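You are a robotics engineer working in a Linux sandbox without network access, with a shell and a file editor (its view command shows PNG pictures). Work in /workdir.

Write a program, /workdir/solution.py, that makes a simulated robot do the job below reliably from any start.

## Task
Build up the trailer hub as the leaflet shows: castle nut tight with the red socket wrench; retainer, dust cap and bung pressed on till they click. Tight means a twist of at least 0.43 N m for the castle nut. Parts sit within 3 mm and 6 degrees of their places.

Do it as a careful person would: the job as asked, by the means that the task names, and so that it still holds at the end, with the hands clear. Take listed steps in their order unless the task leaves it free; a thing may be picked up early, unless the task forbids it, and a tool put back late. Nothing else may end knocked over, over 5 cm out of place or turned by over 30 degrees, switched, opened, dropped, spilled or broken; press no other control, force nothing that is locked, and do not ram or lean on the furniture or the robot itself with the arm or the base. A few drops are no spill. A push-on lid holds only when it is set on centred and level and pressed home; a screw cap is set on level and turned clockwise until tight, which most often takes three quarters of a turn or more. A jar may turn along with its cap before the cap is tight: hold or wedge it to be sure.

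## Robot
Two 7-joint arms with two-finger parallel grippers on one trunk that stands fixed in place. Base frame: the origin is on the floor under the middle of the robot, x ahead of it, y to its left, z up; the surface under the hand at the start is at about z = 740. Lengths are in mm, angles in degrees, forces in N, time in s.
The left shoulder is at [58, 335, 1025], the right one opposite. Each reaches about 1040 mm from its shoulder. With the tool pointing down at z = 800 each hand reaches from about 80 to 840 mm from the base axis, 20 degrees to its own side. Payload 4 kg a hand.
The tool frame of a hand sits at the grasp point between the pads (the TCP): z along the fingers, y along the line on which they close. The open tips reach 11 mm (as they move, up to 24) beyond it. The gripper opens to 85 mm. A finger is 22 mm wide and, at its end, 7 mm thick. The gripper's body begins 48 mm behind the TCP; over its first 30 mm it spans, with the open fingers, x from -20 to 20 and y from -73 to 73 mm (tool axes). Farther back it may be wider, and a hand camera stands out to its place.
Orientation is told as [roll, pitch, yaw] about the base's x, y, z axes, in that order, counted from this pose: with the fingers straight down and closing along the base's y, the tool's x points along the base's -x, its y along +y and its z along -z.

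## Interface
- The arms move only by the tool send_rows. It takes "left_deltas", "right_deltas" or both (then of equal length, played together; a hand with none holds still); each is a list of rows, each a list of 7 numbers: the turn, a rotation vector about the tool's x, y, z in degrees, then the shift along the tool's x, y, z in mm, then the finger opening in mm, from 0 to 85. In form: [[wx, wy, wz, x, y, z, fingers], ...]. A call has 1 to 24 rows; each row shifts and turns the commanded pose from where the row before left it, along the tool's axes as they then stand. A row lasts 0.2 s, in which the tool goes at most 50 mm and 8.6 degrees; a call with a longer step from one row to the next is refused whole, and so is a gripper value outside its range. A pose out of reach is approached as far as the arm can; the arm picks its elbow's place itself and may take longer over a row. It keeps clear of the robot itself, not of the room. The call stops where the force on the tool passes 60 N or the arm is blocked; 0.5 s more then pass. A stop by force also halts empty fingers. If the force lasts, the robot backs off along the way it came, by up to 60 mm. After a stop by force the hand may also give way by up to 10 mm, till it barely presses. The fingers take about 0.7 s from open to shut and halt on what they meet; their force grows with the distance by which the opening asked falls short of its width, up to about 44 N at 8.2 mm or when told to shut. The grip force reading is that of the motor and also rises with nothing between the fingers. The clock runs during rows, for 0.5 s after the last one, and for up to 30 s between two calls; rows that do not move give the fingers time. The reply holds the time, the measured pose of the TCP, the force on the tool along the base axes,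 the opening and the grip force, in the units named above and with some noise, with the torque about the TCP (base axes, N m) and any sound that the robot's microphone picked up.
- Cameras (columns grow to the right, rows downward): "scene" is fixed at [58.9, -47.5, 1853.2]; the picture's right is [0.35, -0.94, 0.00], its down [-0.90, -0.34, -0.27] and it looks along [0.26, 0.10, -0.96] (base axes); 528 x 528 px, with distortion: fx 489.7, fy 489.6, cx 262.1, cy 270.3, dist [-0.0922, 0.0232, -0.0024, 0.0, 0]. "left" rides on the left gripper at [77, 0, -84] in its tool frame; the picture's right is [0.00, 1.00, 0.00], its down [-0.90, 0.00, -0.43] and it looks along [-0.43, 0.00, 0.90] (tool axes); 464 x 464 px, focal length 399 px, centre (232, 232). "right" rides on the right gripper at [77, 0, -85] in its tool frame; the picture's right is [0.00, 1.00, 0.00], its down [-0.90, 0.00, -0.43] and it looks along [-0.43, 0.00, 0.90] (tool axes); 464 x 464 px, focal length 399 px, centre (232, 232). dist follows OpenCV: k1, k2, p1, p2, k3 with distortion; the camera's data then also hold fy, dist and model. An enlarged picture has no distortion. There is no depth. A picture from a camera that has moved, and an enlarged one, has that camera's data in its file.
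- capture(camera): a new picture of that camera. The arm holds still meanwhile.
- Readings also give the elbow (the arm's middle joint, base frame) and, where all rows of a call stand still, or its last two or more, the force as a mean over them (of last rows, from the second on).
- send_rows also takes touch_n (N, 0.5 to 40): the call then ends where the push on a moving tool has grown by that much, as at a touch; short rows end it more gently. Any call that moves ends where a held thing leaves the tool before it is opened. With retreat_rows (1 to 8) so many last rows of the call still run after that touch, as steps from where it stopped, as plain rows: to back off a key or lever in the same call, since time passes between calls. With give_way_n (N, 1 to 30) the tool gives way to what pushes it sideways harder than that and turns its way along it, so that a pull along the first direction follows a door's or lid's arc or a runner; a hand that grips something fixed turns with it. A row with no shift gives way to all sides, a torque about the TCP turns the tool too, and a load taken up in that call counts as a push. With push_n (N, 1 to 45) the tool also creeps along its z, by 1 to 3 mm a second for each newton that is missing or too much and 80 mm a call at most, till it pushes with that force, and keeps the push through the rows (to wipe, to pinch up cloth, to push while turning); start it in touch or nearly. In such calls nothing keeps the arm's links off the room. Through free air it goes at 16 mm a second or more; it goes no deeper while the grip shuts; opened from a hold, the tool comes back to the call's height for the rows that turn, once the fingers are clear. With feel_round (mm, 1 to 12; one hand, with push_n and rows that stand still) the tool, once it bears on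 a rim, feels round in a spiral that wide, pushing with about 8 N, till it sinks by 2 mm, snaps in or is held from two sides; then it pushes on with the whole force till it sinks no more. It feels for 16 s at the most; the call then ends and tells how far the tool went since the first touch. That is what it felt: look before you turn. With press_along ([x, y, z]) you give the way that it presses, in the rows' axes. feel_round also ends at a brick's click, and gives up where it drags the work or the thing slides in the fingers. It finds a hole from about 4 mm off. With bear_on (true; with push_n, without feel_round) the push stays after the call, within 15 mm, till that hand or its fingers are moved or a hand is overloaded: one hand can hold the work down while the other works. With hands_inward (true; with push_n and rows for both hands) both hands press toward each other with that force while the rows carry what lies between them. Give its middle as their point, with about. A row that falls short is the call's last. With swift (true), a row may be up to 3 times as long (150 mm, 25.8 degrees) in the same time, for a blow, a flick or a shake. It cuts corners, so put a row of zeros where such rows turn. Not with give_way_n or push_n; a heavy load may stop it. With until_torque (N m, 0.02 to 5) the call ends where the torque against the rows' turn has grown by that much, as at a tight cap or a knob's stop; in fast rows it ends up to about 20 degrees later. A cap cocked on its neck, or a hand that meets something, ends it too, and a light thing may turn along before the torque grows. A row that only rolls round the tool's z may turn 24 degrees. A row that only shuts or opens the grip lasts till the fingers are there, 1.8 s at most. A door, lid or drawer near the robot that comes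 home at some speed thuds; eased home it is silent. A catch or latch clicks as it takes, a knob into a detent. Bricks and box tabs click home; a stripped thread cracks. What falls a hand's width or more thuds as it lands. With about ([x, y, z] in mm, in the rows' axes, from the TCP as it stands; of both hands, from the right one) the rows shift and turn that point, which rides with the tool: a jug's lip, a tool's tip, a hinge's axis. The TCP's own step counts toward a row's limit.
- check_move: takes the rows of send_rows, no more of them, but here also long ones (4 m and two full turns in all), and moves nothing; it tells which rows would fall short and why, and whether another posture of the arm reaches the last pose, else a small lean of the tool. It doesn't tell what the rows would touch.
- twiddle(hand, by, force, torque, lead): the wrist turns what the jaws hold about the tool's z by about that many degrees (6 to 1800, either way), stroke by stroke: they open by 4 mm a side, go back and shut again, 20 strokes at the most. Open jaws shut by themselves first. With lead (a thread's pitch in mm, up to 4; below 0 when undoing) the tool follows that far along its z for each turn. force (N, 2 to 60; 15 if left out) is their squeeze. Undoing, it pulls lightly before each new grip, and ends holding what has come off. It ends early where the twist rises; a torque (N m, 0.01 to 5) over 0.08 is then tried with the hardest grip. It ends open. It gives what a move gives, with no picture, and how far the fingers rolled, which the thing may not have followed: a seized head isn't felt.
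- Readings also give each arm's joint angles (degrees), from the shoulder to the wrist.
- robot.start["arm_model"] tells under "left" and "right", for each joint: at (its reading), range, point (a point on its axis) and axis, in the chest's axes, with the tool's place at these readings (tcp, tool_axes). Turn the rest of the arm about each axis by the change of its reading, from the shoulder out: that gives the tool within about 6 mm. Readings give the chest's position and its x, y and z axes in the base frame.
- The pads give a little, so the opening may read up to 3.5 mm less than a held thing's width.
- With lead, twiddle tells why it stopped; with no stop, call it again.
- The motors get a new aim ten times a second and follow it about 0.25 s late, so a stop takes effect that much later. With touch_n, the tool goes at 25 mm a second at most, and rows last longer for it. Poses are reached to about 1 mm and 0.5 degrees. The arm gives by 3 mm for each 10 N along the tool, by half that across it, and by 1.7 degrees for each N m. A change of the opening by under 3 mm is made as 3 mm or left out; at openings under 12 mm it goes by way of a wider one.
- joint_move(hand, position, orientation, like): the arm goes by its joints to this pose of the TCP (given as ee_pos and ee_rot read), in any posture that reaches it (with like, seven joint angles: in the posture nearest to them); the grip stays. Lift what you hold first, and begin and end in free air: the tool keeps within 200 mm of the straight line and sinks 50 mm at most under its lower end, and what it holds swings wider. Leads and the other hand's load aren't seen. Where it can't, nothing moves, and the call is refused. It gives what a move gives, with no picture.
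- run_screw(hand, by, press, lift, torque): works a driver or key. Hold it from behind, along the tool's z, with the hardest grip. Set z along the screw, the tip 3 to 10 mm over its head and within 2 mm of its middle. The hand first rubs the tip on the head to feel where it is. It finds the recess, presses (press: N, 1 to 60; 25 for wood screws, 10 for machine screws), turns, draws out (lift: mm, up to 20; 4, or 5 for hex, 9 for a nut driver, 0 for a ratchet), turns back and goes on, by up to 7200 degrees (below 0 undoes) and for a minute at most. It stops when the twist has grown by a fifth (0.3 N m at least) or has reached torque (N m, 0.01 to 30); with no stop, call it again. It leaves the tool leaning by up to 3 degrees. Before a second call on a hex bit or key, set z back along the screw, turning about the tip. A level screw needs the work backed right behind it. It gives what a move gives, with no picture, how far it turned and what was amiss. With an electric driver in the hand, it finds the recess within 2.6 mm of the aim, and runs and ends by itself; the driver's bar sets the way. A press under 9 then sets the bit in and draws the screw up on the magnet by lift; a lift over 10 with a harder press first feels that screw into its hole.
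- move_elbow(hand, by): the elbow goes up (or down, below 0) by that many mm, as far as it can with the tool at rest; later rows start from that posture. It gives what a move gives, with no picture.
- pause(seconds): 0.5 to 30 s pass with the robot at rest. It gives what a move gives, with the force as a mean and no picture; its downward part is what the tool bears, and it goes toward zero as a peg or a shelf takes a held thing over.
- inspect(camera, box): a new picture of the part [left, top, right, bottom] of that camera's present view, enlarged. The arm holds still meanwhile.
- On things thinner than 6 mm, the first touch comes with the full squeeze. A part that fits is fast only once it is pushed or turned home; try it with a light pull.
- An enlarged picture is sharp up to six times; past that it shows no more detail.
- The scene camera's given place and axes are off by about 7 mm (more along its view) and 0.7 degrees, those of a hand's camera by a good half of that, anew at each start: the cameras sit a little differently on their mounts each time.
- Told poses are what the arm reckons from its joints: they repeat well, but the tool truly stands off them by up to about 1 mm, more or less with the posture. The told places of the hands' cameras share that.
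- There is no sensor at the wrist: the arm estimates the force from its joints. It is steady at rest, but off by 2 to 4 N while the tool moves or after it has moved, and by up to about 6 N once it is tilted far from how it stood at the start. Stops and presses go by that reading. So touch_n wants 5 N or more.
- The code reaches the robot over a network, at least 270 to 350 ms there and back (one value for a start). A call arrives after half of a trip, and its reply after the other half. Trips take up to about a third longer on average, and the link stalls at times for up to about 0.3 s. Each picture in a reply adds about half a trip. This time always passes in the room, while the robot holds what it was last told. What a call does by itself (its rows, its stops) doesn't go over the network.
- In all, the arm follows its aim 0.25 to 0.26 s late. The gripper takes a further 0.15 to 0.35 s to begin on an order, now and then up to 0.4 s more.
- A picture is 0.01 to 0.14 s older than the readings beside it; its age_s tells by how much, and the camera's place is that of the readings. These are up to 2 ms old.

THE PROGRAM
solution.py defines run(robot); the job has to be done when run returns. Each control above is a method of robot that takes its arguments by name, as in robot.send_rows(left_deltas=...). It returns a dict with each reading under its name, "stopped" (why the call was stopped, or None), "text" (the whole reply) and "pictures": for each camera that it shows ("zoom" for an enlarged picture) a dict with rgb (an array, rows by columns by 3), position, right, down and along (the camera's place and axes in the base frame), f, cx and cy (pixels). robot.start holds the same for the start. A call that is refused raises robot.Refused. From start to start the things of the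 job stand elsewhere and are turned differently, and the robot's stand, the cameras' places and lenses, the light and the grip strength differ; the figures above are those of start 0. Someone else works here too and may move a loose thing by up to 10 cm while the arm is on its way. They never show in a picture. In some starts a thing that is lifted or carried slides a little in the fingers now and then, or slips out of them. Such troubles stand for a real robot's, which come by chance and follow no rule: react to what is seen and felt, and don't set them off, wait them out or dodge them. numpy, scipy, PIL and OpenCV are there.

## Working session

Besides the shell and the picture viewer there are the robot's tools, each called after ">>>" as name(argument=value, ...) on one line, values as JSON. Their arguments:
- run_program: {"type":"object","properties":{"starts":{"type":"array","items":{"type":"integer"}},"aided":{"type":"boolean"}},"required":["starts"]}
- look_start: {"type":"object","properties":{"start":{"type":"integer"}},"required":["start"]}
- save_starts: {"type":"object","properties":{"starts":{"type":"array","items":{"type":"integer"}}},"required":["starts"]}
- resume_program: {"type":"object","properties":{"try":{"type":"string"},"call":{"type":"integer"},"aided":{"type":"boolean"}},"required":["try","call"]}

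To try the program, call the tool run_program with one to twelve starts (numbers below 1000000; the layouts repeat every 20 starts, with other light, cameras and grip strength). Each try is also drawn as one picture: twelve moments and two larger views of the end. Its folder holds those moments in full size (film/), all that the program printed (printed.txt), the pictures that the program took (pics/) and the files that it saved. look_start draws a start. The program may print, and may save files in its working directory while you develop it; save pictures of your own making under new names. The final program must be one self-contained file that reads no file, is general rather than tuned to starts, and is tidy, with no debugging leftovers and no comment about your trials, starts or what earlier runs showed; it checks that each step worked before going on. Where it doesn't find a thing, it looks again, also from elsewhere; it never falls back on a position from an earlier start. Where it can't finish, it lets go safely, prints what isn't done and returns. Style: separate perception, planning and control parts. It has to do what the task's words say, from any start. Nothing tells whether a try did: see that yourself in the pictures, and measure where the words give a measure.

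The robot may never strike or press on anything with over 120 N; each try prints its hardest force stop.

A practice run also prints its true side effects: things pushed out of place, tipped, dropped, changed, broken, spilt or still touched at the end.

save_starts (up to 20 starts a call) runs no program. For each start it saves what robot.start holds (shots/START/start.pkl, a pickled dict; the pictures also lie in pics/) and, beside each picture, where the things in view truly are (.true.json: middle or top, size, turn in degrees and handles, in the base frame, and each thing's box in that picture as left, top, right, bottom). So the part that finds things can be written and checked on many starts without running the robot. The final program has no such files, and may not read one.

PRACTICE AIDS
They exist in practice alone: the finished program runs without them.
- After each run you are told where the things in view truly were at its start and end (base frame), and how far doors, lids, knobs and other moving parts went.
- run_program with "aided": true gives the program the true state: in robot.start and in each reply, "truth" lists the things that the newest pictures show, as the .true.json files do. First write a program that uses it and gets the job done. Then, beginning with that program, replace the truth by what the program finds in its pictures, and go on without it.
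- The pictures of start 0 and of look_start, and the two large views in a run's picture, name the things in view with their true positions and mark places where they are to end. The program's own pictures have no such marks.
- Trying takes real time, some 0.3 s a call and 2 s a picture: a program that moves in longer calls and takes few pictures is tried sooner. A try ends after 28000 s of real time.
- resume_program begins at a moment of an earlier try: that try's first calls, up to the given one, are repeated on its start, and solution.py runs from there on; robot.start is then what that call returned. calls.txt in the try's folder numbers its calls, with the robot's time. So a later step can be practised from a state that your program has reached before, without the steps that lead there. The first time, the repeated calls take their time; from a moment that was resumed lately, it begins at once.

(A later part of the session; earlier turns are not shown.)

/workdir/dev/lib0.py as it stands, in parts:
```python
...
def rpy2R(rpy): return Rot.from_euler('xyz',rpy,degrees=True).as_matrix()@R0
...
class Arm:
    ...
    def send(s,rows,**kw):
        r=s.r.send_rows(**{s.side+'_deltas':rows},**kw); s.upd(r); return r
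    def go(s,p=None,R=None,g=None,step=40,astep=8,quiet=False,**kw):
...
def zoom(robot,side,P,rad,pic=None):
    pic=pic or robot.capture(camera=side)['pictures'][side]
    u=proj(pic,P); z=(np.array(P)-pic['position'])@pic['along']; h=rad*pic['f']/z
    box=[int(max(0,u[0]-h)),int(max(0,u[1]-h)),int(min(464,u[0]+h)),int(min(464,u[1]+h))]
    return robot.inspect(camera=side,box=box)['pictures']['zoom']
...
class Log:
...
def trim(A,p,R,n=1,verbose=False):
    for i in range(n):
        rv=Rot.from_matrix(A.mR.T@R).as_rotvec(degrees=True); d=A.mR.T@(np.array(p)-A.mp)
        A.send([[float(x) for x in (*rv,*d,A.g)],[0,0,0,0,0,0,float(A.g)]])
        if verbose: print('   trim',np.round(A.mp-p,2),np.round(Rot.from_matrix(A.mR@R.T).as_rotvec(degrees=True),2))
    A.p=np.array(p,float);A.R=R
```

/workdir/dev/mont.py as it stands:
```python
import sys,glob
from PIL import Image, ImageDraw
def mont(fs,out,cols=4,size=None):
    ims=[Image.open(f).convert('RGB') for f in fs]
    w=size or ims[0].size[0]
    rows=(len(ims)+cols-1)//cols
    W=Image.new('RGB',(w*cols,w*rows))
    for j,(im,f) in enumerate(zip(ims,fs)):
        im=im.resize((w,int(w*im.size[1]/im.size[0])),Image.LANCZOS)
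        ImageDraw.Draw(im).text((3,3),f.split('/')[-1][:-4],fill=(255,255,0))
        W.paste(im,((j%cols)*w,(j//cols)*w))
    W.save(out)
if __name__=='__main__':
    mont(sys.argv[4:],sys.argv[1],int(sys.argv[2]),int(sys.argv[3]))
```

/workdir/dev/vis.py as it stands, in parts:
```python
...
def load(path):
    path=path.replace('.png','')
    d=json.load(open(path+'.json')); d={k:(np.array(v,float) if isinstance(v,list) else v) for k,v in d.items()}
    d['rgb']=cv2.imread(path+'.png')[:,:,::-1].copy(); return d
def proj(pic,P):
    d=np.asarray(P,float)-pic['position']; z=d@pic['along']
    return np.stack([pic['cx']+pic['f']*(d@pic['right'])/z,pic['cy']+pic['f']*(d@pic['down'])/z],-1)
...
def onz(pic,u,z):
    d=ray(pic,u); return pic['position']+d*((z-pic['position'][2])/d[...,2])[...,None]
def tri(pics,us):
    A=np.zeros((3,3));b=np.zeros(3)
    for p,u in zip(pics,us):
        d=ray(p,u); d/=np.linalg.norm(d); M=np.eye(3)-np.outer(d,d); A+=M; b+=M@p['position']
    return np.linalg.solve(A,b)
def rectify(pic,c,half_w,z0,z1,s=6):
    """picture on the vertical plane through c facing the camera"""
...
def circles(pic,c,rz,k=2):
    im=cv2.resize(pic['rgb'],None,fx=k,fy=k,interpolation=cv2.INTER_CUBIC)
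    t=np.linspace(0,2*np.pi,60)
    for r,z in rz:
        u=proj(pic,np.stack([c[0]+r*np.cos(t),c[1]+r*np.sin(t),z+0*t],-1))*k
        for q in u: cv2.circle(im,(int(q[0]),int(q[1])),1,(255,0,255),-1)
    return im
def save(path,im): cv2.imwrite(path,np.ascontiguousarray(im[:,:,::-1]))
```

```bash
cd /workdir; ls runs/004_start4; head -c 5500 runs/004_start4/printed.txt; python3 dev/mont.py pics/m.png 4 464 $(ls runs/004_start4/pics/*left.png | sed -n '2,9p') $(ls runs/004_start4/pics/*zoom.png | head -4)
```

```text
calls.txt
film
film.png
log.pkl
pics
printed.txt
solution.py
right go [ 400. -350. 1050.] -> [ 399.6 -350.4 1050.4] [0.2, -0.1, 0.0] F [-0.2  0.9  2.6] op 85.2 stop None q [-63.9, 18.9, -78.1, 98.9, 18.7, 77.6, 162.2] []
left go [500.  60. 960.] -> [500.3  61.  961.1] [0.0, 0.0, 0.0] F [0.4 1.3 1.4] op 85.2 stop None q [14.3, 35.2, -29.7, 78.2, 17.6, 71.1, 134.9] []
left go [490.   0. 930.] -> [4.897e+02 9.000e-01 9.307e+02] [0.2, 0.0, 0.0] F [0.6 1.2 0. ] op 85.2 stop None q [21.9, 40.1, -28.7, 75.2, 19.5, 69.6, 128.3] []
   pause [-0.3  1.2  0.7]
   trim [ 0.3 -0.5 -0.3] [0. 0. 0.]
   trim [ 0.4 -0.4 -0.2] [0. 0. 0.]
   trim [-0.8  0.1 -0.4] [0. 0. 0.]
taken dict_keys(['stopped', 'text', 'taken', 'pictures'])
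left go [470.   0. 970.] -> [ 4.697e+02 -4.000e-01  9.707e+02] [-0.1, -0.1, 0.0] F [1.  1.  0.1] op 85.2 stop None q [22.1, 36.1, -30.1, 74.8, 18.0, 73.6, 127.6] []
   pause [ 0.1 -0.3  0.1]
   trim [ 0.1 -0.3  0.1] [0. 0. 0.]
   trim [-0.6  0.4 -0.1] [0. 0. 0.]
   trim [ 0.4  0.1 -0.4] [0. 0. 0.]
left go [501.7 -28.3 930. ] -> [501.3 -28.7 929.6] [-0.1, 0.2, 45.0] F [-0.1  1.7  1.9] op 85.2 stop None q [29.6, 41.9, -18.3, 68.9, 12.6, 71.1, 87.5] []
   pause [-0.42 -0.12 -0.6 ]
   trim [ 0.58 -0.12  0.4 ] [-0.14  0.14 -0.  ]
   trim [-0.12  0.68 -0.1 ] [ 0.35 -0.49 -0.  ]
   trim [ 0.08 -0.22  0.2 ] [-0.14  0.14 -0.  ]
left go [530. -40. 930.] -> [530.2 -40.2 929.9] [0.3, 0.2, 90.1] F [-1.   1.5 -0.5] op 85.2 stop None q [35.2, 45.0, -5.9, 60.7, 4.0, 74.6, 49.4] []
   pause [ 0.2 -0.2 -0.2]
   trim [ 0.3 -0.3 -0.2] [0.3 0.1 0. ]
   trim [ 0.1 -0.2  0. ] [-0.3 -0.3  0. ]
   trim [-0.1  0.5  0. ] [0.3 0.2 0. ]
left go [558.3 -28.3 930. ] -> [557.6 -28.  929.6] [0.3, -0.3, 135.2] F [0.9 0.8 0.9] op 85.2 stop None q [37.1, 47.2, 3.9, 56.0, -3.2, 77.3, 11.0] []
left go [515.9  14.1 930. ] -> [515.7  15.1 930.1] [-0.1, 24.9, 134.8] F [ 1.1  1.1 -0.1] op 85.2 stop None q [30.8, 25.3, -0.7, 103.0, -11.4, 27.9, 22.7] []
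left go [494.6  35.4 930. ] -> [494.5  36.  931.1] [-0.4, 34.7, 134.6] F [ 1.   0.8 -1.1] op 85.2 stop None q [16.2, 21.1, -16.0, 117.9, -20.5, 8.6, 35.2] []
left go [570.  -0. 930.] -> [5.701e+02 7.000e-01 9.295e+02] [-0.3, -0.3, -179.9] F [-0.7  1.   0.8] op 85.2 stop None q [41.0, 46.8, 18.9, 58.2, -13.9, 77.4, -24.7] []
left go [558.3  28.3 930. ] -> [557.3  28.7 930.6] [-0.2, 0.0, -134.8] F [0.2 0.5 0.9] op 85.2 stop None q [45.0, 43.9, 28.7, 66.3, -20.1, 74.7, -63.1] []
left go [530.  40. 930.] -> [529.3  41.  929.8] [-0.2, 0.2, -90.0] F [0.3 2.2 0.5] op 85.2 stop None q [52.8, 42.1, 40.6, 74.5, -27.1, 73.2, -101.8] []
left go [550.  -0. 910.] -> [5.499e+02 3.000e-01 9.090e+02] [-0.1, -0.3, 179.9] F [-0.2  0.7 -1.1] op 85.2 stop None q [42.6, 45.2, 18.5, 65.3, -13.8, 71.8, -24.8] []
left go [530. -20. 910.] -> [530.  -20.2 909.7] [0.2, -0.2, 89.8] F [1.1 1.5 0.5] op 85.2 stop None q [34.6, 44.2, -4.2, 66.1, 3.2, 70.2, 51.5] []
left go [510.   0. 910.] -> [508.9   1.  909.7] [0.1, 0.0, 0.2] F [ 1.   1.1 -0.6] op 85.2 stop None q [22.7, 42.8, -25.8, 73.4, 18.7, 68.0, 130.3] []
left go [ 400.  350. 1050.] -> [ 399.4  350.2 1051.5] [0.1, 0.2, 0.0] F [0.3 1.5 0. ] op 85.2 stop None q [-45.6, 9.1, -48.4, 98.9, 7.1, 75.3, 175.7] []
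right go [500. -60. 960.] -> [499.8 -60.6 960.3] [0.0, 0.0, -0.1] F [-0.3 -1.8  2. ] op 85.2 stop None q [3.0, 42.6, -54.5, 77.7, 34.5, 76.9, 122.1] []
right go [490.   0. 930.] -> [4.896e+02 2.000e-01 9.302e+02] [-0.2, 0.1, -0.1] F [ 1.1 -1.2  1.8] op 85.2 stop None q [12.0, 46.9, -51.7, 74.7, 36.3, 75.4, 116.3] []
   pause [-1.  -0.2  0.9]
   trim [0.9 0.6 0. ] [ 0.   0.  -0.1]
   trim [-0.4 -0.4 -0.3] [0.  0.  0.5]
   trim [-0.3  0.7 -0.2] [ 0.   0.  -0.1]
taken dict_keys(['stopped', 'text', 'taken', 'pictures'])
right go [470.   0. 970.] -> [4.697e+02 5.000e-01 9.705e+02] [0.0, -0.1, -0.1] F [ 1.2 -1.8  0.2] op 85.2 stop None q [11.9, 42.8, -53.4, 74.4, 33.8, 78.8, 116.1] []
   pause [-0.1  0.5  0. ]
   trim [-0.1  0.5  0. ] [ 0.   0.  -0.1]
   trim [ 0.5 -0.5 -0.2] [ 0.   0.  -0.1]
   trim [-0.7 -0.5  0. ] [ 0.   0.  -0.1]
right go [501.7  28.3 930. ] -> [501.3  28.7 929.8] [0.1, -0.1, -45.1] F [-0.9 -0.9  1.4] op 85.2 stop None q [19.5, 46.7, -41.3, 68.4, 29.9, 75.1, 76.0] []
   pause [-0.42 -0.08 -0.1 ]
   trim [ 0.38 -0.08 -0.1 ] [0.07 0.35 0.  ]
   trim [-0.82  0.12  0.2 ] [ 0.07 -0.21  0.  ]
   trim [ 0.38  0.12 -0.1 ] [ 0.07 -0.21  0.  ]
right go [530.  40. 930.] -> [531.4  40.1 930.6] [0.0, -0.1, -90.1] F [-0.4 -0.3  2.7] op 85.2 stop None q [25.1, 48.2, -29.9, 59.8, 22.4, 77.1, 38.6] []
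   pause [1.1 0.  0.1]
   trim [0.2 0.1 0.2] [-0.1 -0.   0.1]
   trim [-0.6  0.1  0.2] [-0.1 -0.   0.1]
   trim [-0.5  0.1 -0.2] [-0.1  0.1  0.1]
right go [558.3  28.3 930. ] -> [558.   28.9 929.9] [0.1, 0.1, -135.2] F [-1.   1.  -0.6] op 85.2 stop None q [27.7, 48.5, -19.2, 55.8, 14.7, 77.6, 0.9] []
right go [515.9 -14.1 930. ] -> [515.7 -13.7 929.8] [0.1, 25.1, -135.2] F [ 0.1  0.2 -1.1] op 85.2 stop None q [5.5, 30.8, -38.2, 102.2, 29.9, 30.3, -13.7] []
right go [494.6 -35.4 930. ] -> [494.8 -35.6 929.7] [-0.3, 35.0, -135.5] F [ 2.9  1.1 -0.1] op 85.2 stop None q [2.5, 24.3, -34.1, 117.6, 33.3, 8.9, -16.9] []
right go [570.   0. 930.] -> [ 5.695e+02 -2.000e-01  9.287e+02] [0.1, -0.3, 179.8] F [-1.1 -1.5  0.8] op 85.2 stop None q [22.9, 48.4, -23.3, 57.5, 17.5, 77.4, -43.1] []
right go [558.3 -28.3 930. ] -> [557.9 -28.6 929.1] [-0.2, -0.1, 134.8] F [-0.5 -1.1  2.3] op 85.2 stop None q [24.8, 43.0, -12.7, 65.7, 8.9, 72.0, -82.1] []
right go [530. -40. 930.] -> [529.4 -40.3 930. ] [0.0, 0.1, 89.5] F [-0.3  0.   1.5] op 8
```

View /workdir/pics/m.png

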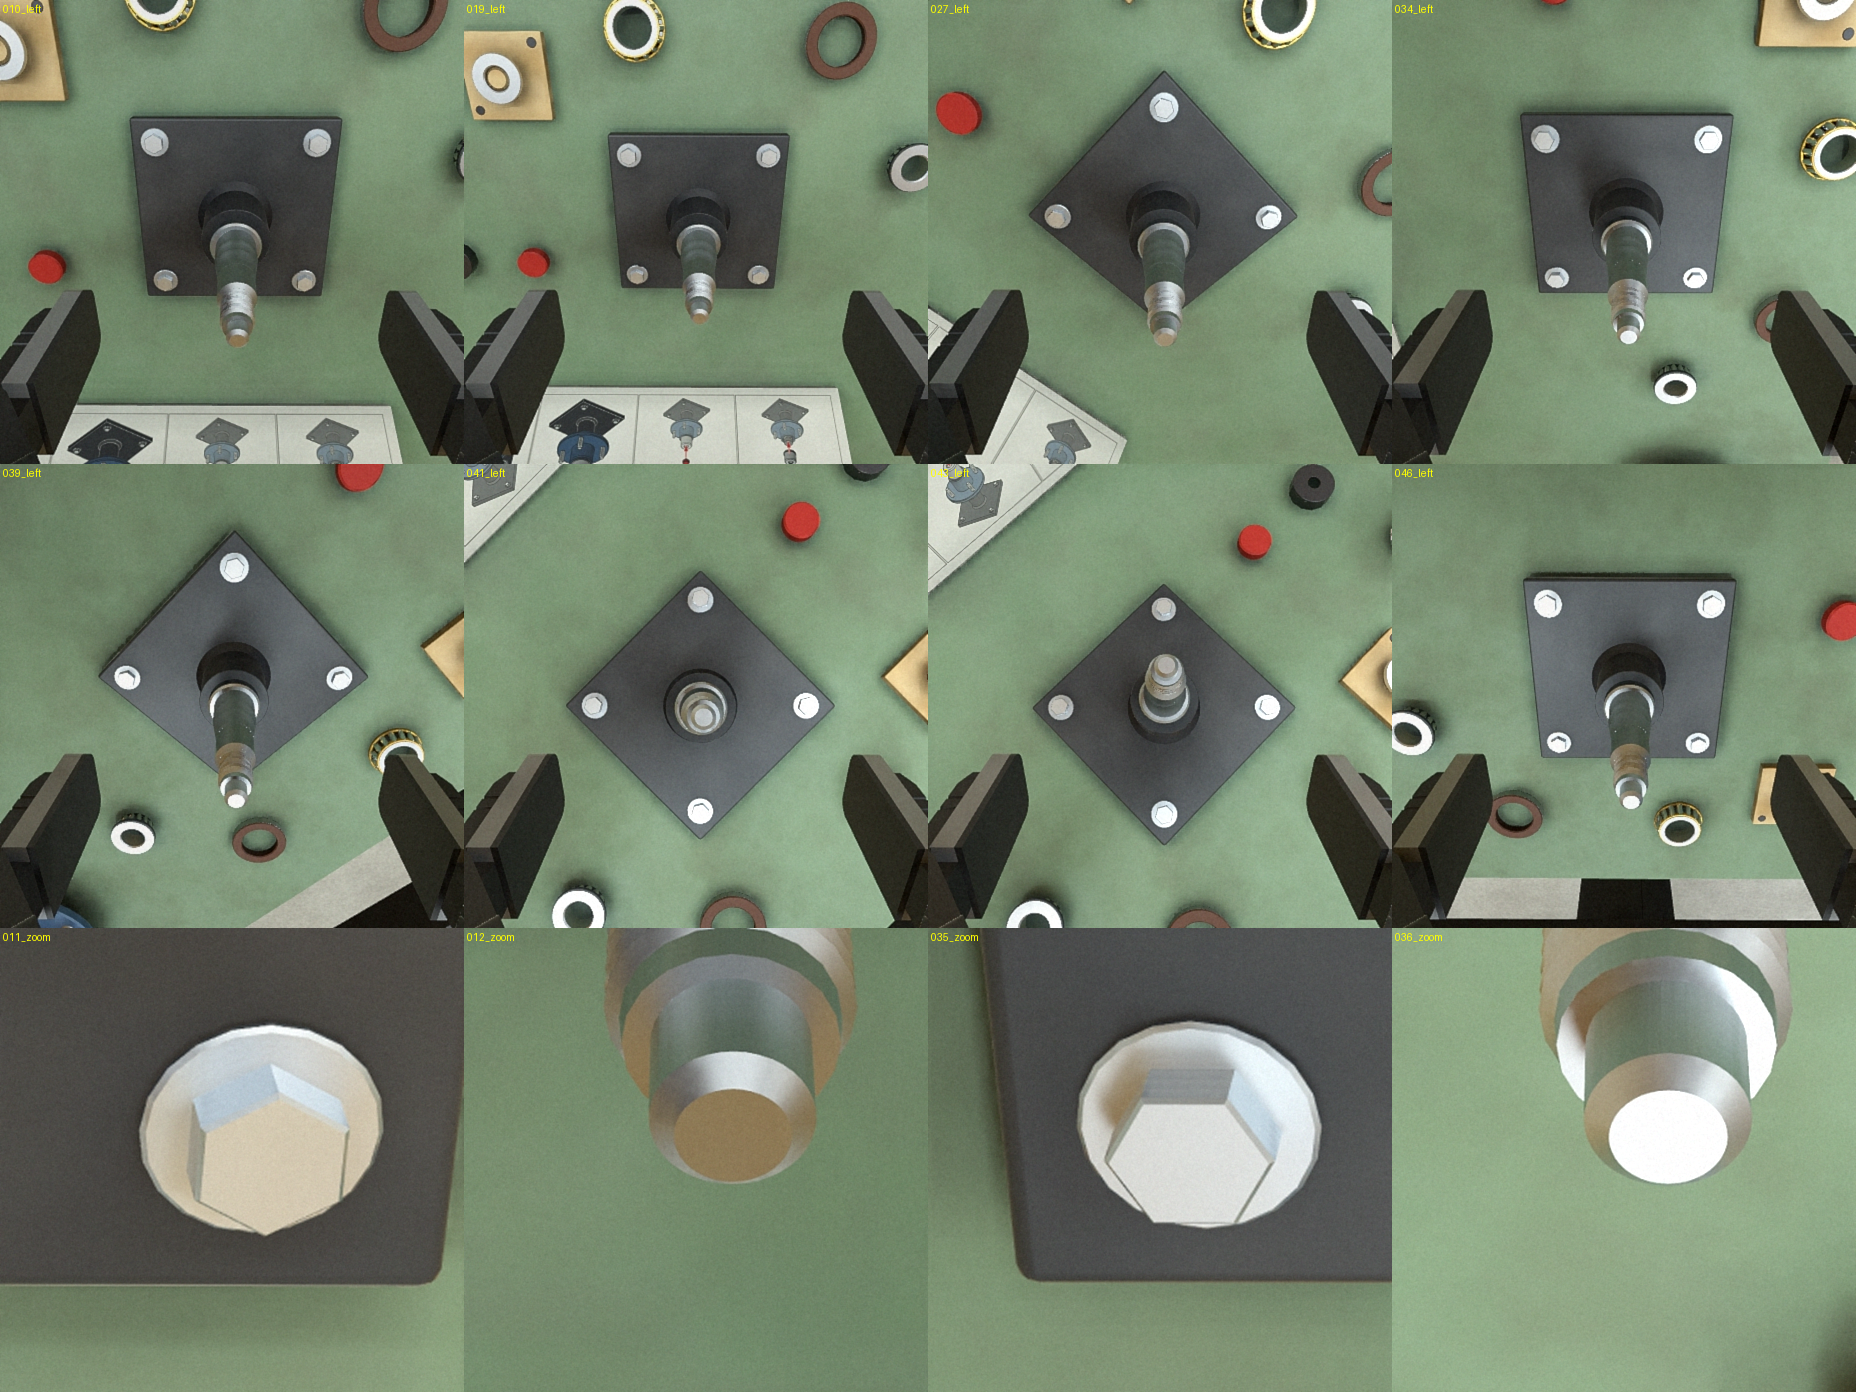

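```bash
cd /workdir; cat > /tmp/cal.py <<'EOF'
import sys,pickle; sys.path.insert(0,'/workdir/dev')
from vis import *
from scipy.ndimage import map_coordinates
from scipy.optimize import least_squares
from scipy.spatial.transform import Rotation as Rot
np.set_printoptions(precision=2,suppress=True,linewidth=200)
items=pickle.load(open('runs/004_start4/log.pkl','rb'))
def bolt_px(pic,P):
    g=pic['rgb'].astype(float).mean(2)
    u=proj(pic,P); s=pic['f']/np.linalg.norm(P-pic['position'])
    for it in range(3):
        yy,xx=np.mgrid[:464,:464]+0.5
        m=(np.hypot(xx-u[0],yy-u[1])<s*(14 if it==0 else 11.5))&(g>130)&(np.abs(pic['rgb'][...,1].astype(int)-pic['rgb'][...,0])<18)
        if m.sum()<30: return None
        u=np.array([xx[m].mean(),yy[m].mean()])
    c=onz(pic,u,P[2]); t=np.linspace(0,2*np.pi,40,endpoint=False); r=np.arange(7,12,0.1)
    Q=c+np.stack([np.outer(np.cos(t),r),np.outer(np.sin(t),r),np.zeros((40,len(r)))],-1)
    uu=proj(pic,Q); v=map_coordinates(g,[uu[...,1]-.5,uu[...,0]-.5],order=3)
    d=-np.gradient(v,axis=1); k=d.argmax(1); 
    e=Q[np.arange(40),k]
    o=least_squares(lambda x:np.hypot(*(e[:,:2]-x[:2]).T)-x[2],[*c[:2],9.3],loss='soft_l1',f_scale=.1)
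    if np.abs(o.fun).mean()>0.2: return None
    return proj(pic,[*o.x[:2],P[2]]),o.x[2]
sq=np.array([[1,1],[1,-1],[-1,1],[-1,-1.]])
for side in ('left','right'):
    obs=[]
    its=[i for i in items if i['side']==side]
    for j,it in enumerate(its):
        pic=it['pic']
        Rc=np.stack([pic['right'],pic['down'],pic['along']],1)
        if j<3: print('mount',it['R'].T@(pic['position']-it['p']),Rot.from_matrix(it['R'].T@Rc).as_rotvec(degrees=True),pic['f'],pic['cx'],pic['position'],pic['right'])
        for b in range(4):
            o=bolt_px(pic,np.array([*(np.array([530,0])+54*sq[b]),751.]))
            if o: obs.append((j,b,o[0],o[1]))
    print(len(obs),np.mean([o[3] for o in obs]))
    def cam(pic,x):
        Rc=np.stack([pic['right'],pic['down'],pic['along']],1); R2=Rc@Rot.from_rotvec(x[3:6],degrees=True).as_matrix()
        return dict(position=pic['position']+Rc@x[:3],right=R2[:,0],down=R2[:,1],along=R2[:,2],f=pic['f']*(1+x[11]/100),cx=pic['cx'],cy=pic['cy'])
    def res(x,fix):
        out=[]
        for j,b,u,_ in obs:
            c,s=np.cos(np.radians(x[9])),np.sin(np.radians(x[9]))
            P=np.array([*(x[6:8]+x[10]*np.array([[c,-s],[s,c]])@sq[b]),x[8]])
            out.append(proj(cam(its[j]['pic'],x),P)-u)
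        return np.r_[np.ravel(out),x[11]*fix]
    for fix in (100,0):
        o=least_squares(res,[0,0,0,0,0,0,530,0,751,0,54,0],args=(fix,))
        print(side,o.x,'rms',np.sqrt((o.fun**2).mean()))
    r=o.fun[:-1].reshape(-1,2)
    for j in range(len(its)):
        k=[i for i,ob in enumerate(obs) if ob[0]==j]
        print(j,len(k),r[k].mean(0),r[k].std(0))
EOF
python3 /tmp/cal.py
```

```text
mount [ 77.1  -0.7 -85. ] [-19.98 -19.92  88.46] 398.7 232.0 [ 412.1   -0.6 1014.6] [0. 1. 0.]
mount [ 76.8  -0.3 -84.7] [-19.96 -19.92  88.47] 398.7 232.0 [ 393.6   -0.2 1054.3] [0. 1. 0.]
mount [ 77.51  -0.14 -84.53] [-20.07 -19.96  88.42] 398.7 232.0 [ 447.3  -83.2 1015. ] [-0.71  0.71  0.  ]
48 9.260965508246535
left [ -2.14   3.74   0.01   0.07  -0.02   0.03 529.65  -0.34 751.06  -0.3   54.    -0.  ] rms 0.18141026588629772
left [ -2.14   3.81   0.36   0.09  -0.02   0.03 529.65  -0.34 750.98  -0.3   54.14  -0.37] rms 0.1805613383429509
0 3 [-0.1   0.32] [0.02 0.12]
1 4 [ 0.18 -0.03] [0.08 0.16]
2 3 [-0.12  0.16] [0.1  0.08]
3 4 [-0.28 -0.14] [0.06 0.12]
4 3 [ 0.13 -0.19] [0.1  0.05]
5 4 [-0.06  0.02] [0.06 0.07]
6 4 [ 0.07 -0.02] [0.06 0.11]
7 4 [0.11 0.12] [0.08 0.06]
8 3 [-0.19  0.09] [0.05 0.1 ]
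9 4 [-0.02 -0.19] [0.08 0.16]
10 4 [ 0.06 -0.12] [0.1  0.09]
11 4 [0.23 0.2 ] [0.09 0.13]
12 4 [-0.08 -0.1 ] [0.15 0.21]
mount [ 75.6   -0.63 -85.3 ] [-19.95 -19.91  88.41] 398.7 232.0 [ 414.1    0.2 1015.1] [0. 1. 0.]
mount [ 75.3   -0.83 -85.4 ] [-19.97 -19.92  88.4 ] 398.7 232.0 [ 394.    -1.2 1055.4] [0. 1. 0.]
mount [ 75.23   0.3  -85.53] [-19.87 -19.94  88.38] 398.7 232.0 [ 448.8   81.7 1015.3] [0.71 0.71 0.  ]
49 9.523344273189812
right [ -0.52  -1.28   6.57  -0.16   0.03   0.1  530.9   -0.74 751.38  -0.1   53.8    0.  ] rms 0.1943113634267175
right [ -0.52  -1.29   6.5   -0.16   0.03   0.1  530.9   -0.74 751.4   -0.1   53.78   0.07] rms 0.1942815398243079
0 4 [0.06 0.06] [0.09 0.16]
1 4 [0.19 0.1 ] [0.03 0.08]
2 3 [ 0.01 -0.05] [0.13 0.15]
3 4 [-0.18 -0.05] [0.05 0.1 ]
4 3 [-0.05 -0.06] [0.11 0.04]
5 4 [-0.33  0.23] [0.08 0.09]
6 4 [ 0.07 -0.17] [0.14 0.11]
7 4 [ 0.16 -0.18] [0.08 0.14]
8 3 [ 0.17 -0.06] [0.05 0.14]
9 4 [ 0.14 -0.03] [0.05 0.17]
10 4 [-0.26 -0.16] [0.05 0.07]
11 4 [0.22 0.31] [0.11 0.14]
12 4 [-0.15  0.04] [0.11 0.15]
```

```bash
cd /workdir; cat >> dev/vis.py <<'EOF'
from scipy.spatial.transform import Rotation as Rot
def fix(pic,x):
    Rc=np.stack([pic['right'],pic['down'],pic['along']],1); R2=Rc@Rot.from_rotvec(x[3:6],degrees=True).as_matrix()
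    return dict(pic,position=pic['position']+Rc@np.array(x[:3]),right=R2[:,0],down=R2[:,1],along=R2[:,2])
CAL4={'left':[-2.14,3.74,0.01,0.07,-0.02,0.03],'right':[-0.52,-1.28,6.57,-0.16,0.03,0.1]}
EOF
cat > /tmp/a.py <<'EOF'
import sys; sys.path.insert(0,'/workdir/dev')
from vis import *
np.set_printoptions(precision=2,suppress=True,linewidth=200)
d='runs/003_start4/pics/'
L=lambda n,s='left',d=d: fix(load(d+n+'_zoom'),CAL4[s])
d4='runs/004_start4/pics/'
print('tip',tri([L('012',d=d4),L('036',d=d4)],[[732-464,1135-928],[1668-1392,1137-928]]))
from scipy.optimize import minimize
from scipy.ndimage import map_coordinates, gaussian_filter
def rad(name,p,u,z):
    c=onz(p,u,z)
    im=gaussian_filter(p['rgb'].astype(float),(1,1,0))
    t=np.linspace(0,2*np.pi,120,endpoint=False)
    rmax=200*np.linalg.norm(p['position']-c)/p['f']
    r=np.arange(1,rmax,rmax/400)
    def prof(c2):
        P=np.stack([c2[0]+np.outer(r,np.cos(t)),c2[1]+np.outer(r,np.sin(t)),np.full((len(r),len(t)),z)],-1)
        uu=proj(p,P)-0.5
        v=np.stack([map_coordinates(im[...,k],[uu[...,1],uu[...,0]],order=1,mode='nearest') for k in range(3)],-1)
        return np.linalg.norm(np.diff(v,axis=0),axis=-1).mean(1)
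    o=minimize(lambda x:-(prof(x)**3).sum(),c[:2],method='Nelder-Mead',options=dict(initial_simplex=c[:2]+np.array([[0,0],[.4,0],[0,.4]]),xatol=.01))
    g=prof(o.x); rm=(r[1:]+r[:-1])/2
    pk=[i for i in range(1,len(g)-1) if g[i]>g[i-1] and g[i]>g[i+1] and g[i]>2.5]
    print(name,np.round(o.x,2),[(float(round(rm[i],2)),int(g[i])) for i in pk])
    return o.x
cs={}
cs['seal']=rad('seal',L('007'),[249,208],748)
cs['lb']=rad('lb',L('020'),[1176-928,205],755)
cs['sb']=rad('sb',L('032'),[250,665-464],755)
cs['hub']=rad('hub',L('045'),[1165-928,685-464],810)
R=lambda n:L(n,'right')
cs['w']=rad('washer',R('076'),[232,247],762)
cs['n']=rad('nut',R('088'),[1157-928,250],754)
cs['r']=rad('ret',R('100'),[230,717-464],752)
cs['c']=rad('cap',R('112'),[1163-928,722-464],778)
cs['b']=rad('bung',R('124'),[232,1180-928],754)
cs['wr']=rad('wrench',R('135'),[1164-928,1183-928],818)
C=[529.65,-0.34]
save('pics/r.png',np.hstack([rectify(L(n),C,35,735,890,7) for n in ('063','065','067')]))
h=L('045');h2=L('051')
print('stud',tri([h,h2],[[1024-928,662-464],[1494-1392,723-464]]),tri([h,h2],[[1305-928,709-464],[1760-1392,752-464]]))
ims=[circles(h2,cs['hub'],[(28,810),(23.3,810),(65,770),(65,762),(29,770),(21.5,805)]),circles(R('141'),cs['wr'],[(11,818),(18,772),(18,740),(18,754)])]
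ims2=[circles(R('118'),cs['c'],[(19.5,778),(22,775),(24.5,744),(24.5,740),(10,778)]),circles(R('129'),cs['b'],[(12,754),(13,753),(13,744),(9,740)])]
save('pics/r2.png',np.vstack([np.hstack(ims),np.hstack(ims2)]))
EOF
python3 /tmp/a.py
```

```text
tip [529.76  -0.39 883.17]
seal [395.91  99.04] [(15.76, 8), (16.19, 7), (17.06, 8), (23.88, 7), (24.53, 12)]
lb [387.88 -45.45] [(11.73, 4), (11.85, 3), (11.98, 3), (12.73, 6), (13.35, 41), (17.04, 18), (17.92, 31), (18.48, 8), (18.98, 12), (20.05, 20)]
sb [484.79 168.35] [(9.28, 4), (9.74, 3), (10.19, 8), (11.27, 39), (18.56, 46), (19.07, 6), (19.36, 12)]
hub [472.01 334.43] [(11.73, 6), (13.1, 11), (15.16, 11), (19.46, 15), (21.52, 3), (22.37, 4), (23.4, 13), (27.7, 12), (44.52, 3), (52.76, 2), (53.1, 2), (55.16, 7), (55.68, 6)]
washer [ 421.   -140.62] [(5.95, 16), (6.82, 3), (7.41, 4), (8.23, 17), (9.11, 30), (16.19, 35)]
nut [ 371.83 -218.85] [(7.76, 7), (8.21, 27), (12.11, 11), (12.78, 6), (13.09, 3), (13.44, 3)]
ret [ 574.34 -216.79] [(5.31, 13), (16.65, 8), (16.94, 9)]
cap [ 482.24 -246.08] [(8.83, 27), (9.92, 27), (19.5, 29), (21.99, 5), (22.62, 2), (23.24, 3), (23.47, 3), (24.1, 4), (26.28, 4)]
bung [ 573.69 -145.75] [(11.89, 3), (12.92, 12), (13.74, 3)]
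wrench [ 537.57 -367.88] [(10.99, 31)]
stud [463.36 284.44 799.9 ] [480.24 384.39 799.96]
```

View /workdir/pics/r.png

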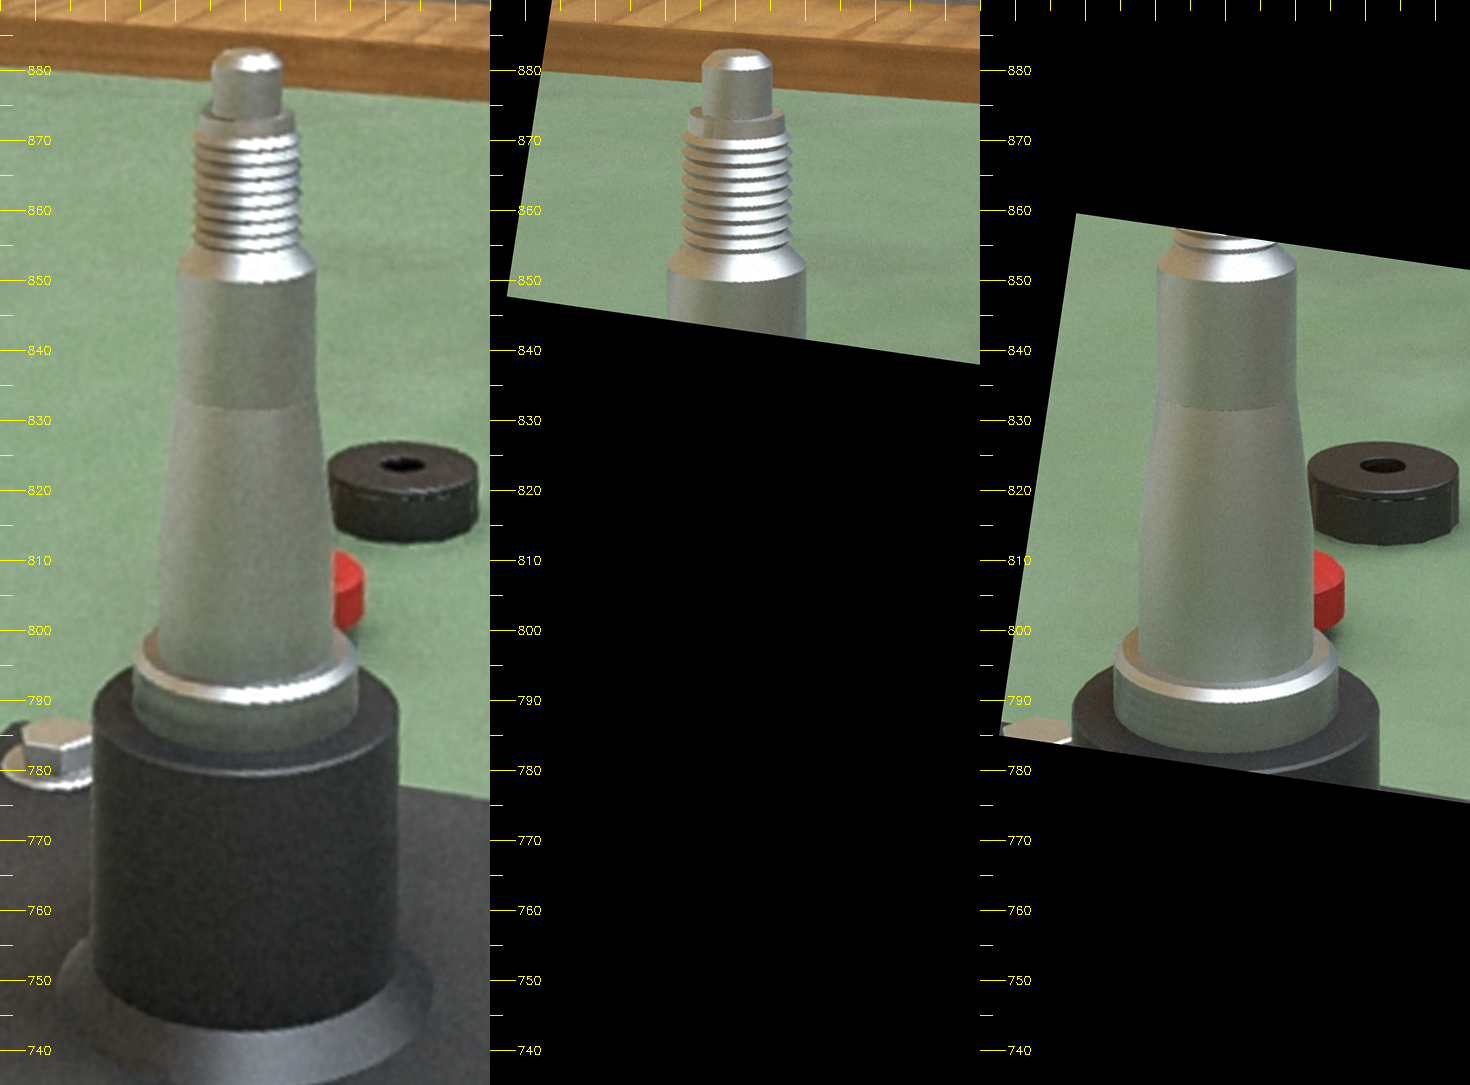

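View /workdir/pics/r2.png

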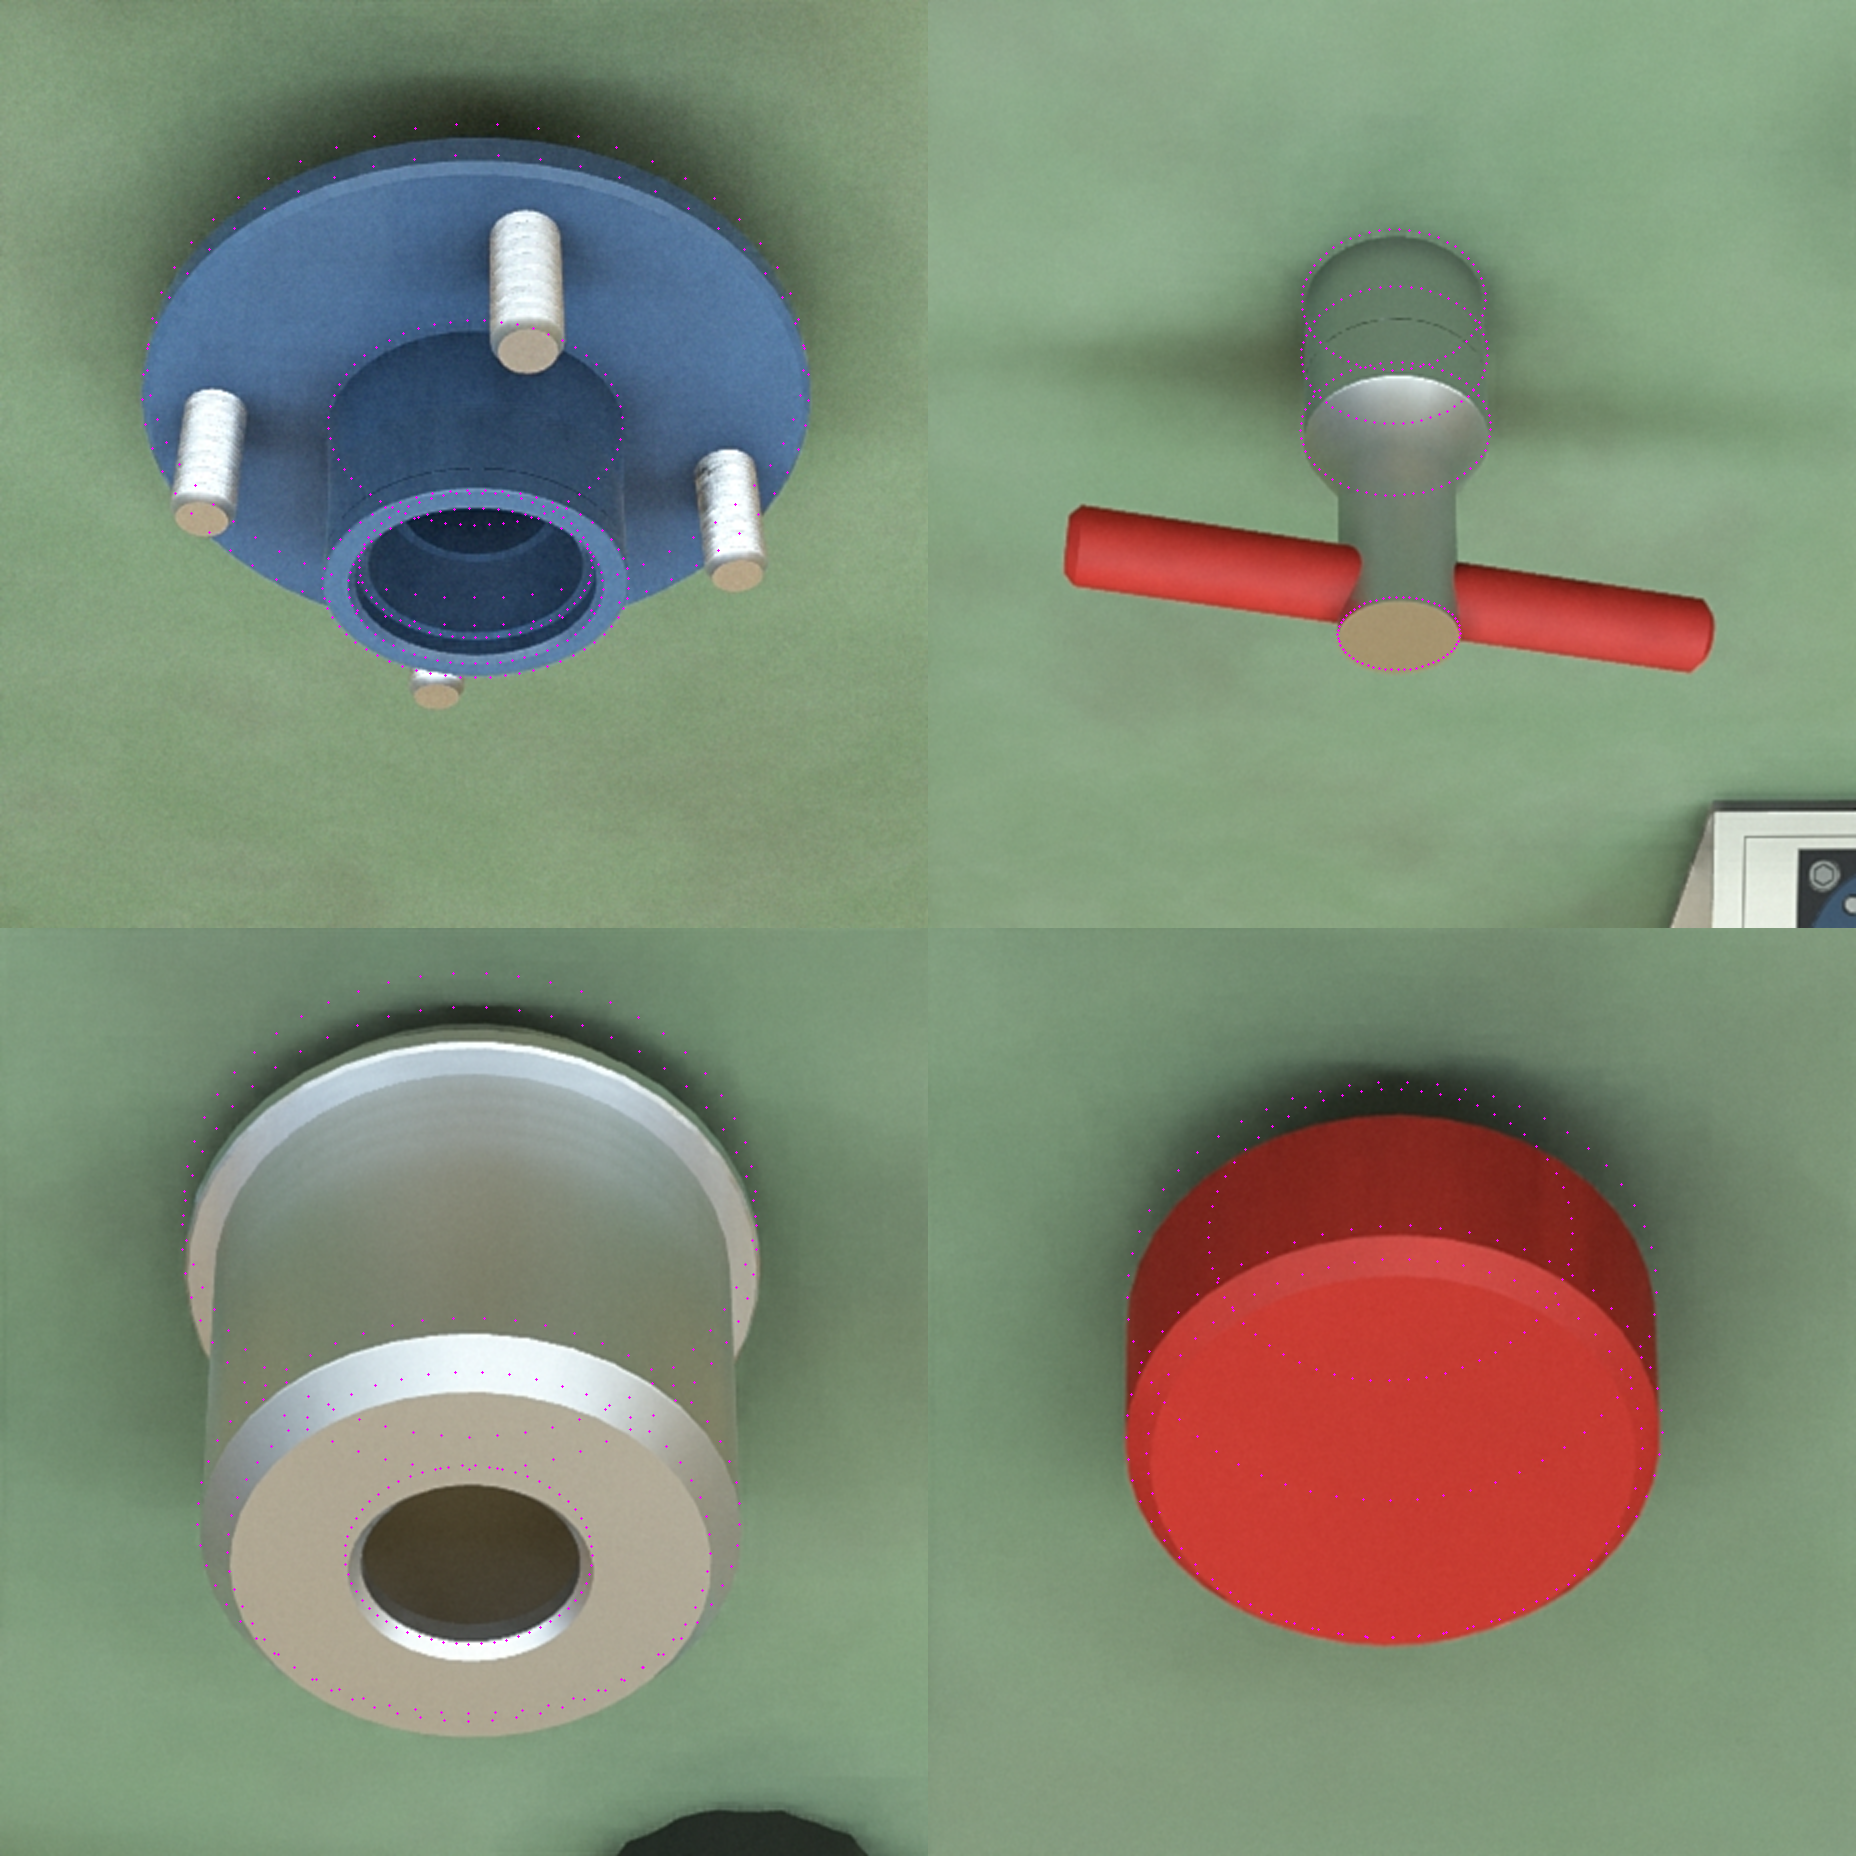

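```bash
cd /workdir; cat >> dev/lib0.py <<'EOF'
np.set_printoptions(precision=2,suppress=True,linewidth=200)
def reach(w): return 11+(np.sqrt(57.15**2-(w/2-4.9)**2)-43.0)*13/13.9
def show(tag,A,r):
    keys=[l for l in r['text'].split('\n') if not l.startswith(('left_','right_','chest','time')) and 'joints allow' not in l]
    print('  ',tag,'t',r.get('time'),A.mp,r[A.side+'_ee_rot'],'F',A.F,'M',r[A.side+'_moment'],'op',A.op,'gf',r[A.side+'_grasp_force'],keys)
def grip(A,g,n=1):
    A.g=g; r=A.send([[0,0,0,0,0,0,float(g)]]*n); show('grip %g'%g,A,r); return r
def down(A,dz,touch=6,step=3,**kw):
    r=A.go(A.p-[0,0,dz],step=step,quiet=True,touch_n=touch,**kw); show('down',A,r); return r
def truth(r,n):
    return [(t['centre'],t['yaw'],t['tilt']) for t in r.get('truth',[]) if t['name']==n]
EOF
cat dev/lib0.py > solution.py; cat >> solution.py <<'EOF'
def run(robot):
    L=Arm(robot,'left'); Rr=Arm(robot,'right'); log=Log()
    Rr.go([400,-350,1050])
    S=np.array([529.7,-0.35,0])
    A=L
    R=rpy2R([0,0,45])
    A.go([370,210,800],R)
    for w in (85,49,24,0):
        A.go([370,210,770],g=w,quiet=True); grip(A,w); down(A,25,5,1)
    A.go([370,210,900])
    def pick(n,xy,w,ztip,R=R,close=0):
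        A.go([*xy,900],R,g=min(85,w+20),quiet=True)
        r=robot.capture(camera=A.side); print(n,truth(r,n))
        z=ztip+reach(w)
        A.go([*xy,z+20],quiet=True); A.go([*xy,z],step=8); trim(A,[*xy,z],R,1,True)
        grip(A,close)
        A.go([*xy,z+25],step=10); r=robot.capture(camera=A.side); print(truth(r,n))
        A.go([*xy,930],quiet=True)
        return z
    def look(n):
        A.go([S[0],S[1],915],g=85,quiet=True,step=15)
        r=robot.capture(camera=A.side); print('AFTER',n,truth(r,n))
        zoom(robot,A.side,[S[0],S[1],830],55,r['pictures'][A.side])
    z=pick('grease seal',[395.9,99.0],49,741.5)
    A.go([S[0],S[1],930]); robot.capture(camera=A.side); A.go([S[0],S[1],880],step=10); trim(A,[S[0],S[1],880],R,1,True)
    down(A,50,6,4); A.go(A.p+[0,0,2]); robot.capture(camera=A.side); grip(A,56); look('grease seal')
    z=pick('large bearing',[387.9,-45.45],43,741.5)
    A.go([S[0],S[1],930]); robot.capture(camera=A.side); A.go([S[0],S[1],900],step=10); trim(A,[S[0],S[1],900],R,1,True)
    down(A,63,6,4); robot.capture(camera=A.side); grip(A,50); look('large bearing')
    z=pick('hub casting',[472,334.4],56,785,rpy2R([0,0,35.4]))
    A.go([472,334.4,970]); A.go([S[0],S[1],970],rpy2R([0,0,90])); robot.capture(camera=A.side); A.go([S[0],S[1],950],step=10); trim(A,[S[0],S[1],950],A.R,1,True)
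    down(A,110,8,5); robot.capture(camera=A.side); grip(A,66); look('hub casting')
    z=pick('small bearing',[484.8,168.35],39,747)
    A.go([S[0],S[1],930],rpy2R([0,0,90])); robot.capture(camera=A.side); A.go([S[0],S[1],910],step=10); trim(A,[S[0],S[1],910],A.R,1,True)
    down(A,50,6,4); A.go(A.p+[0,0,1.5]); robot.capture(camera=A.side); grip(A,46); look('small bearing')
    A.go([400,350,1050],rpy2R([0,0,45]))
EOF
```

```text
(no output)
```

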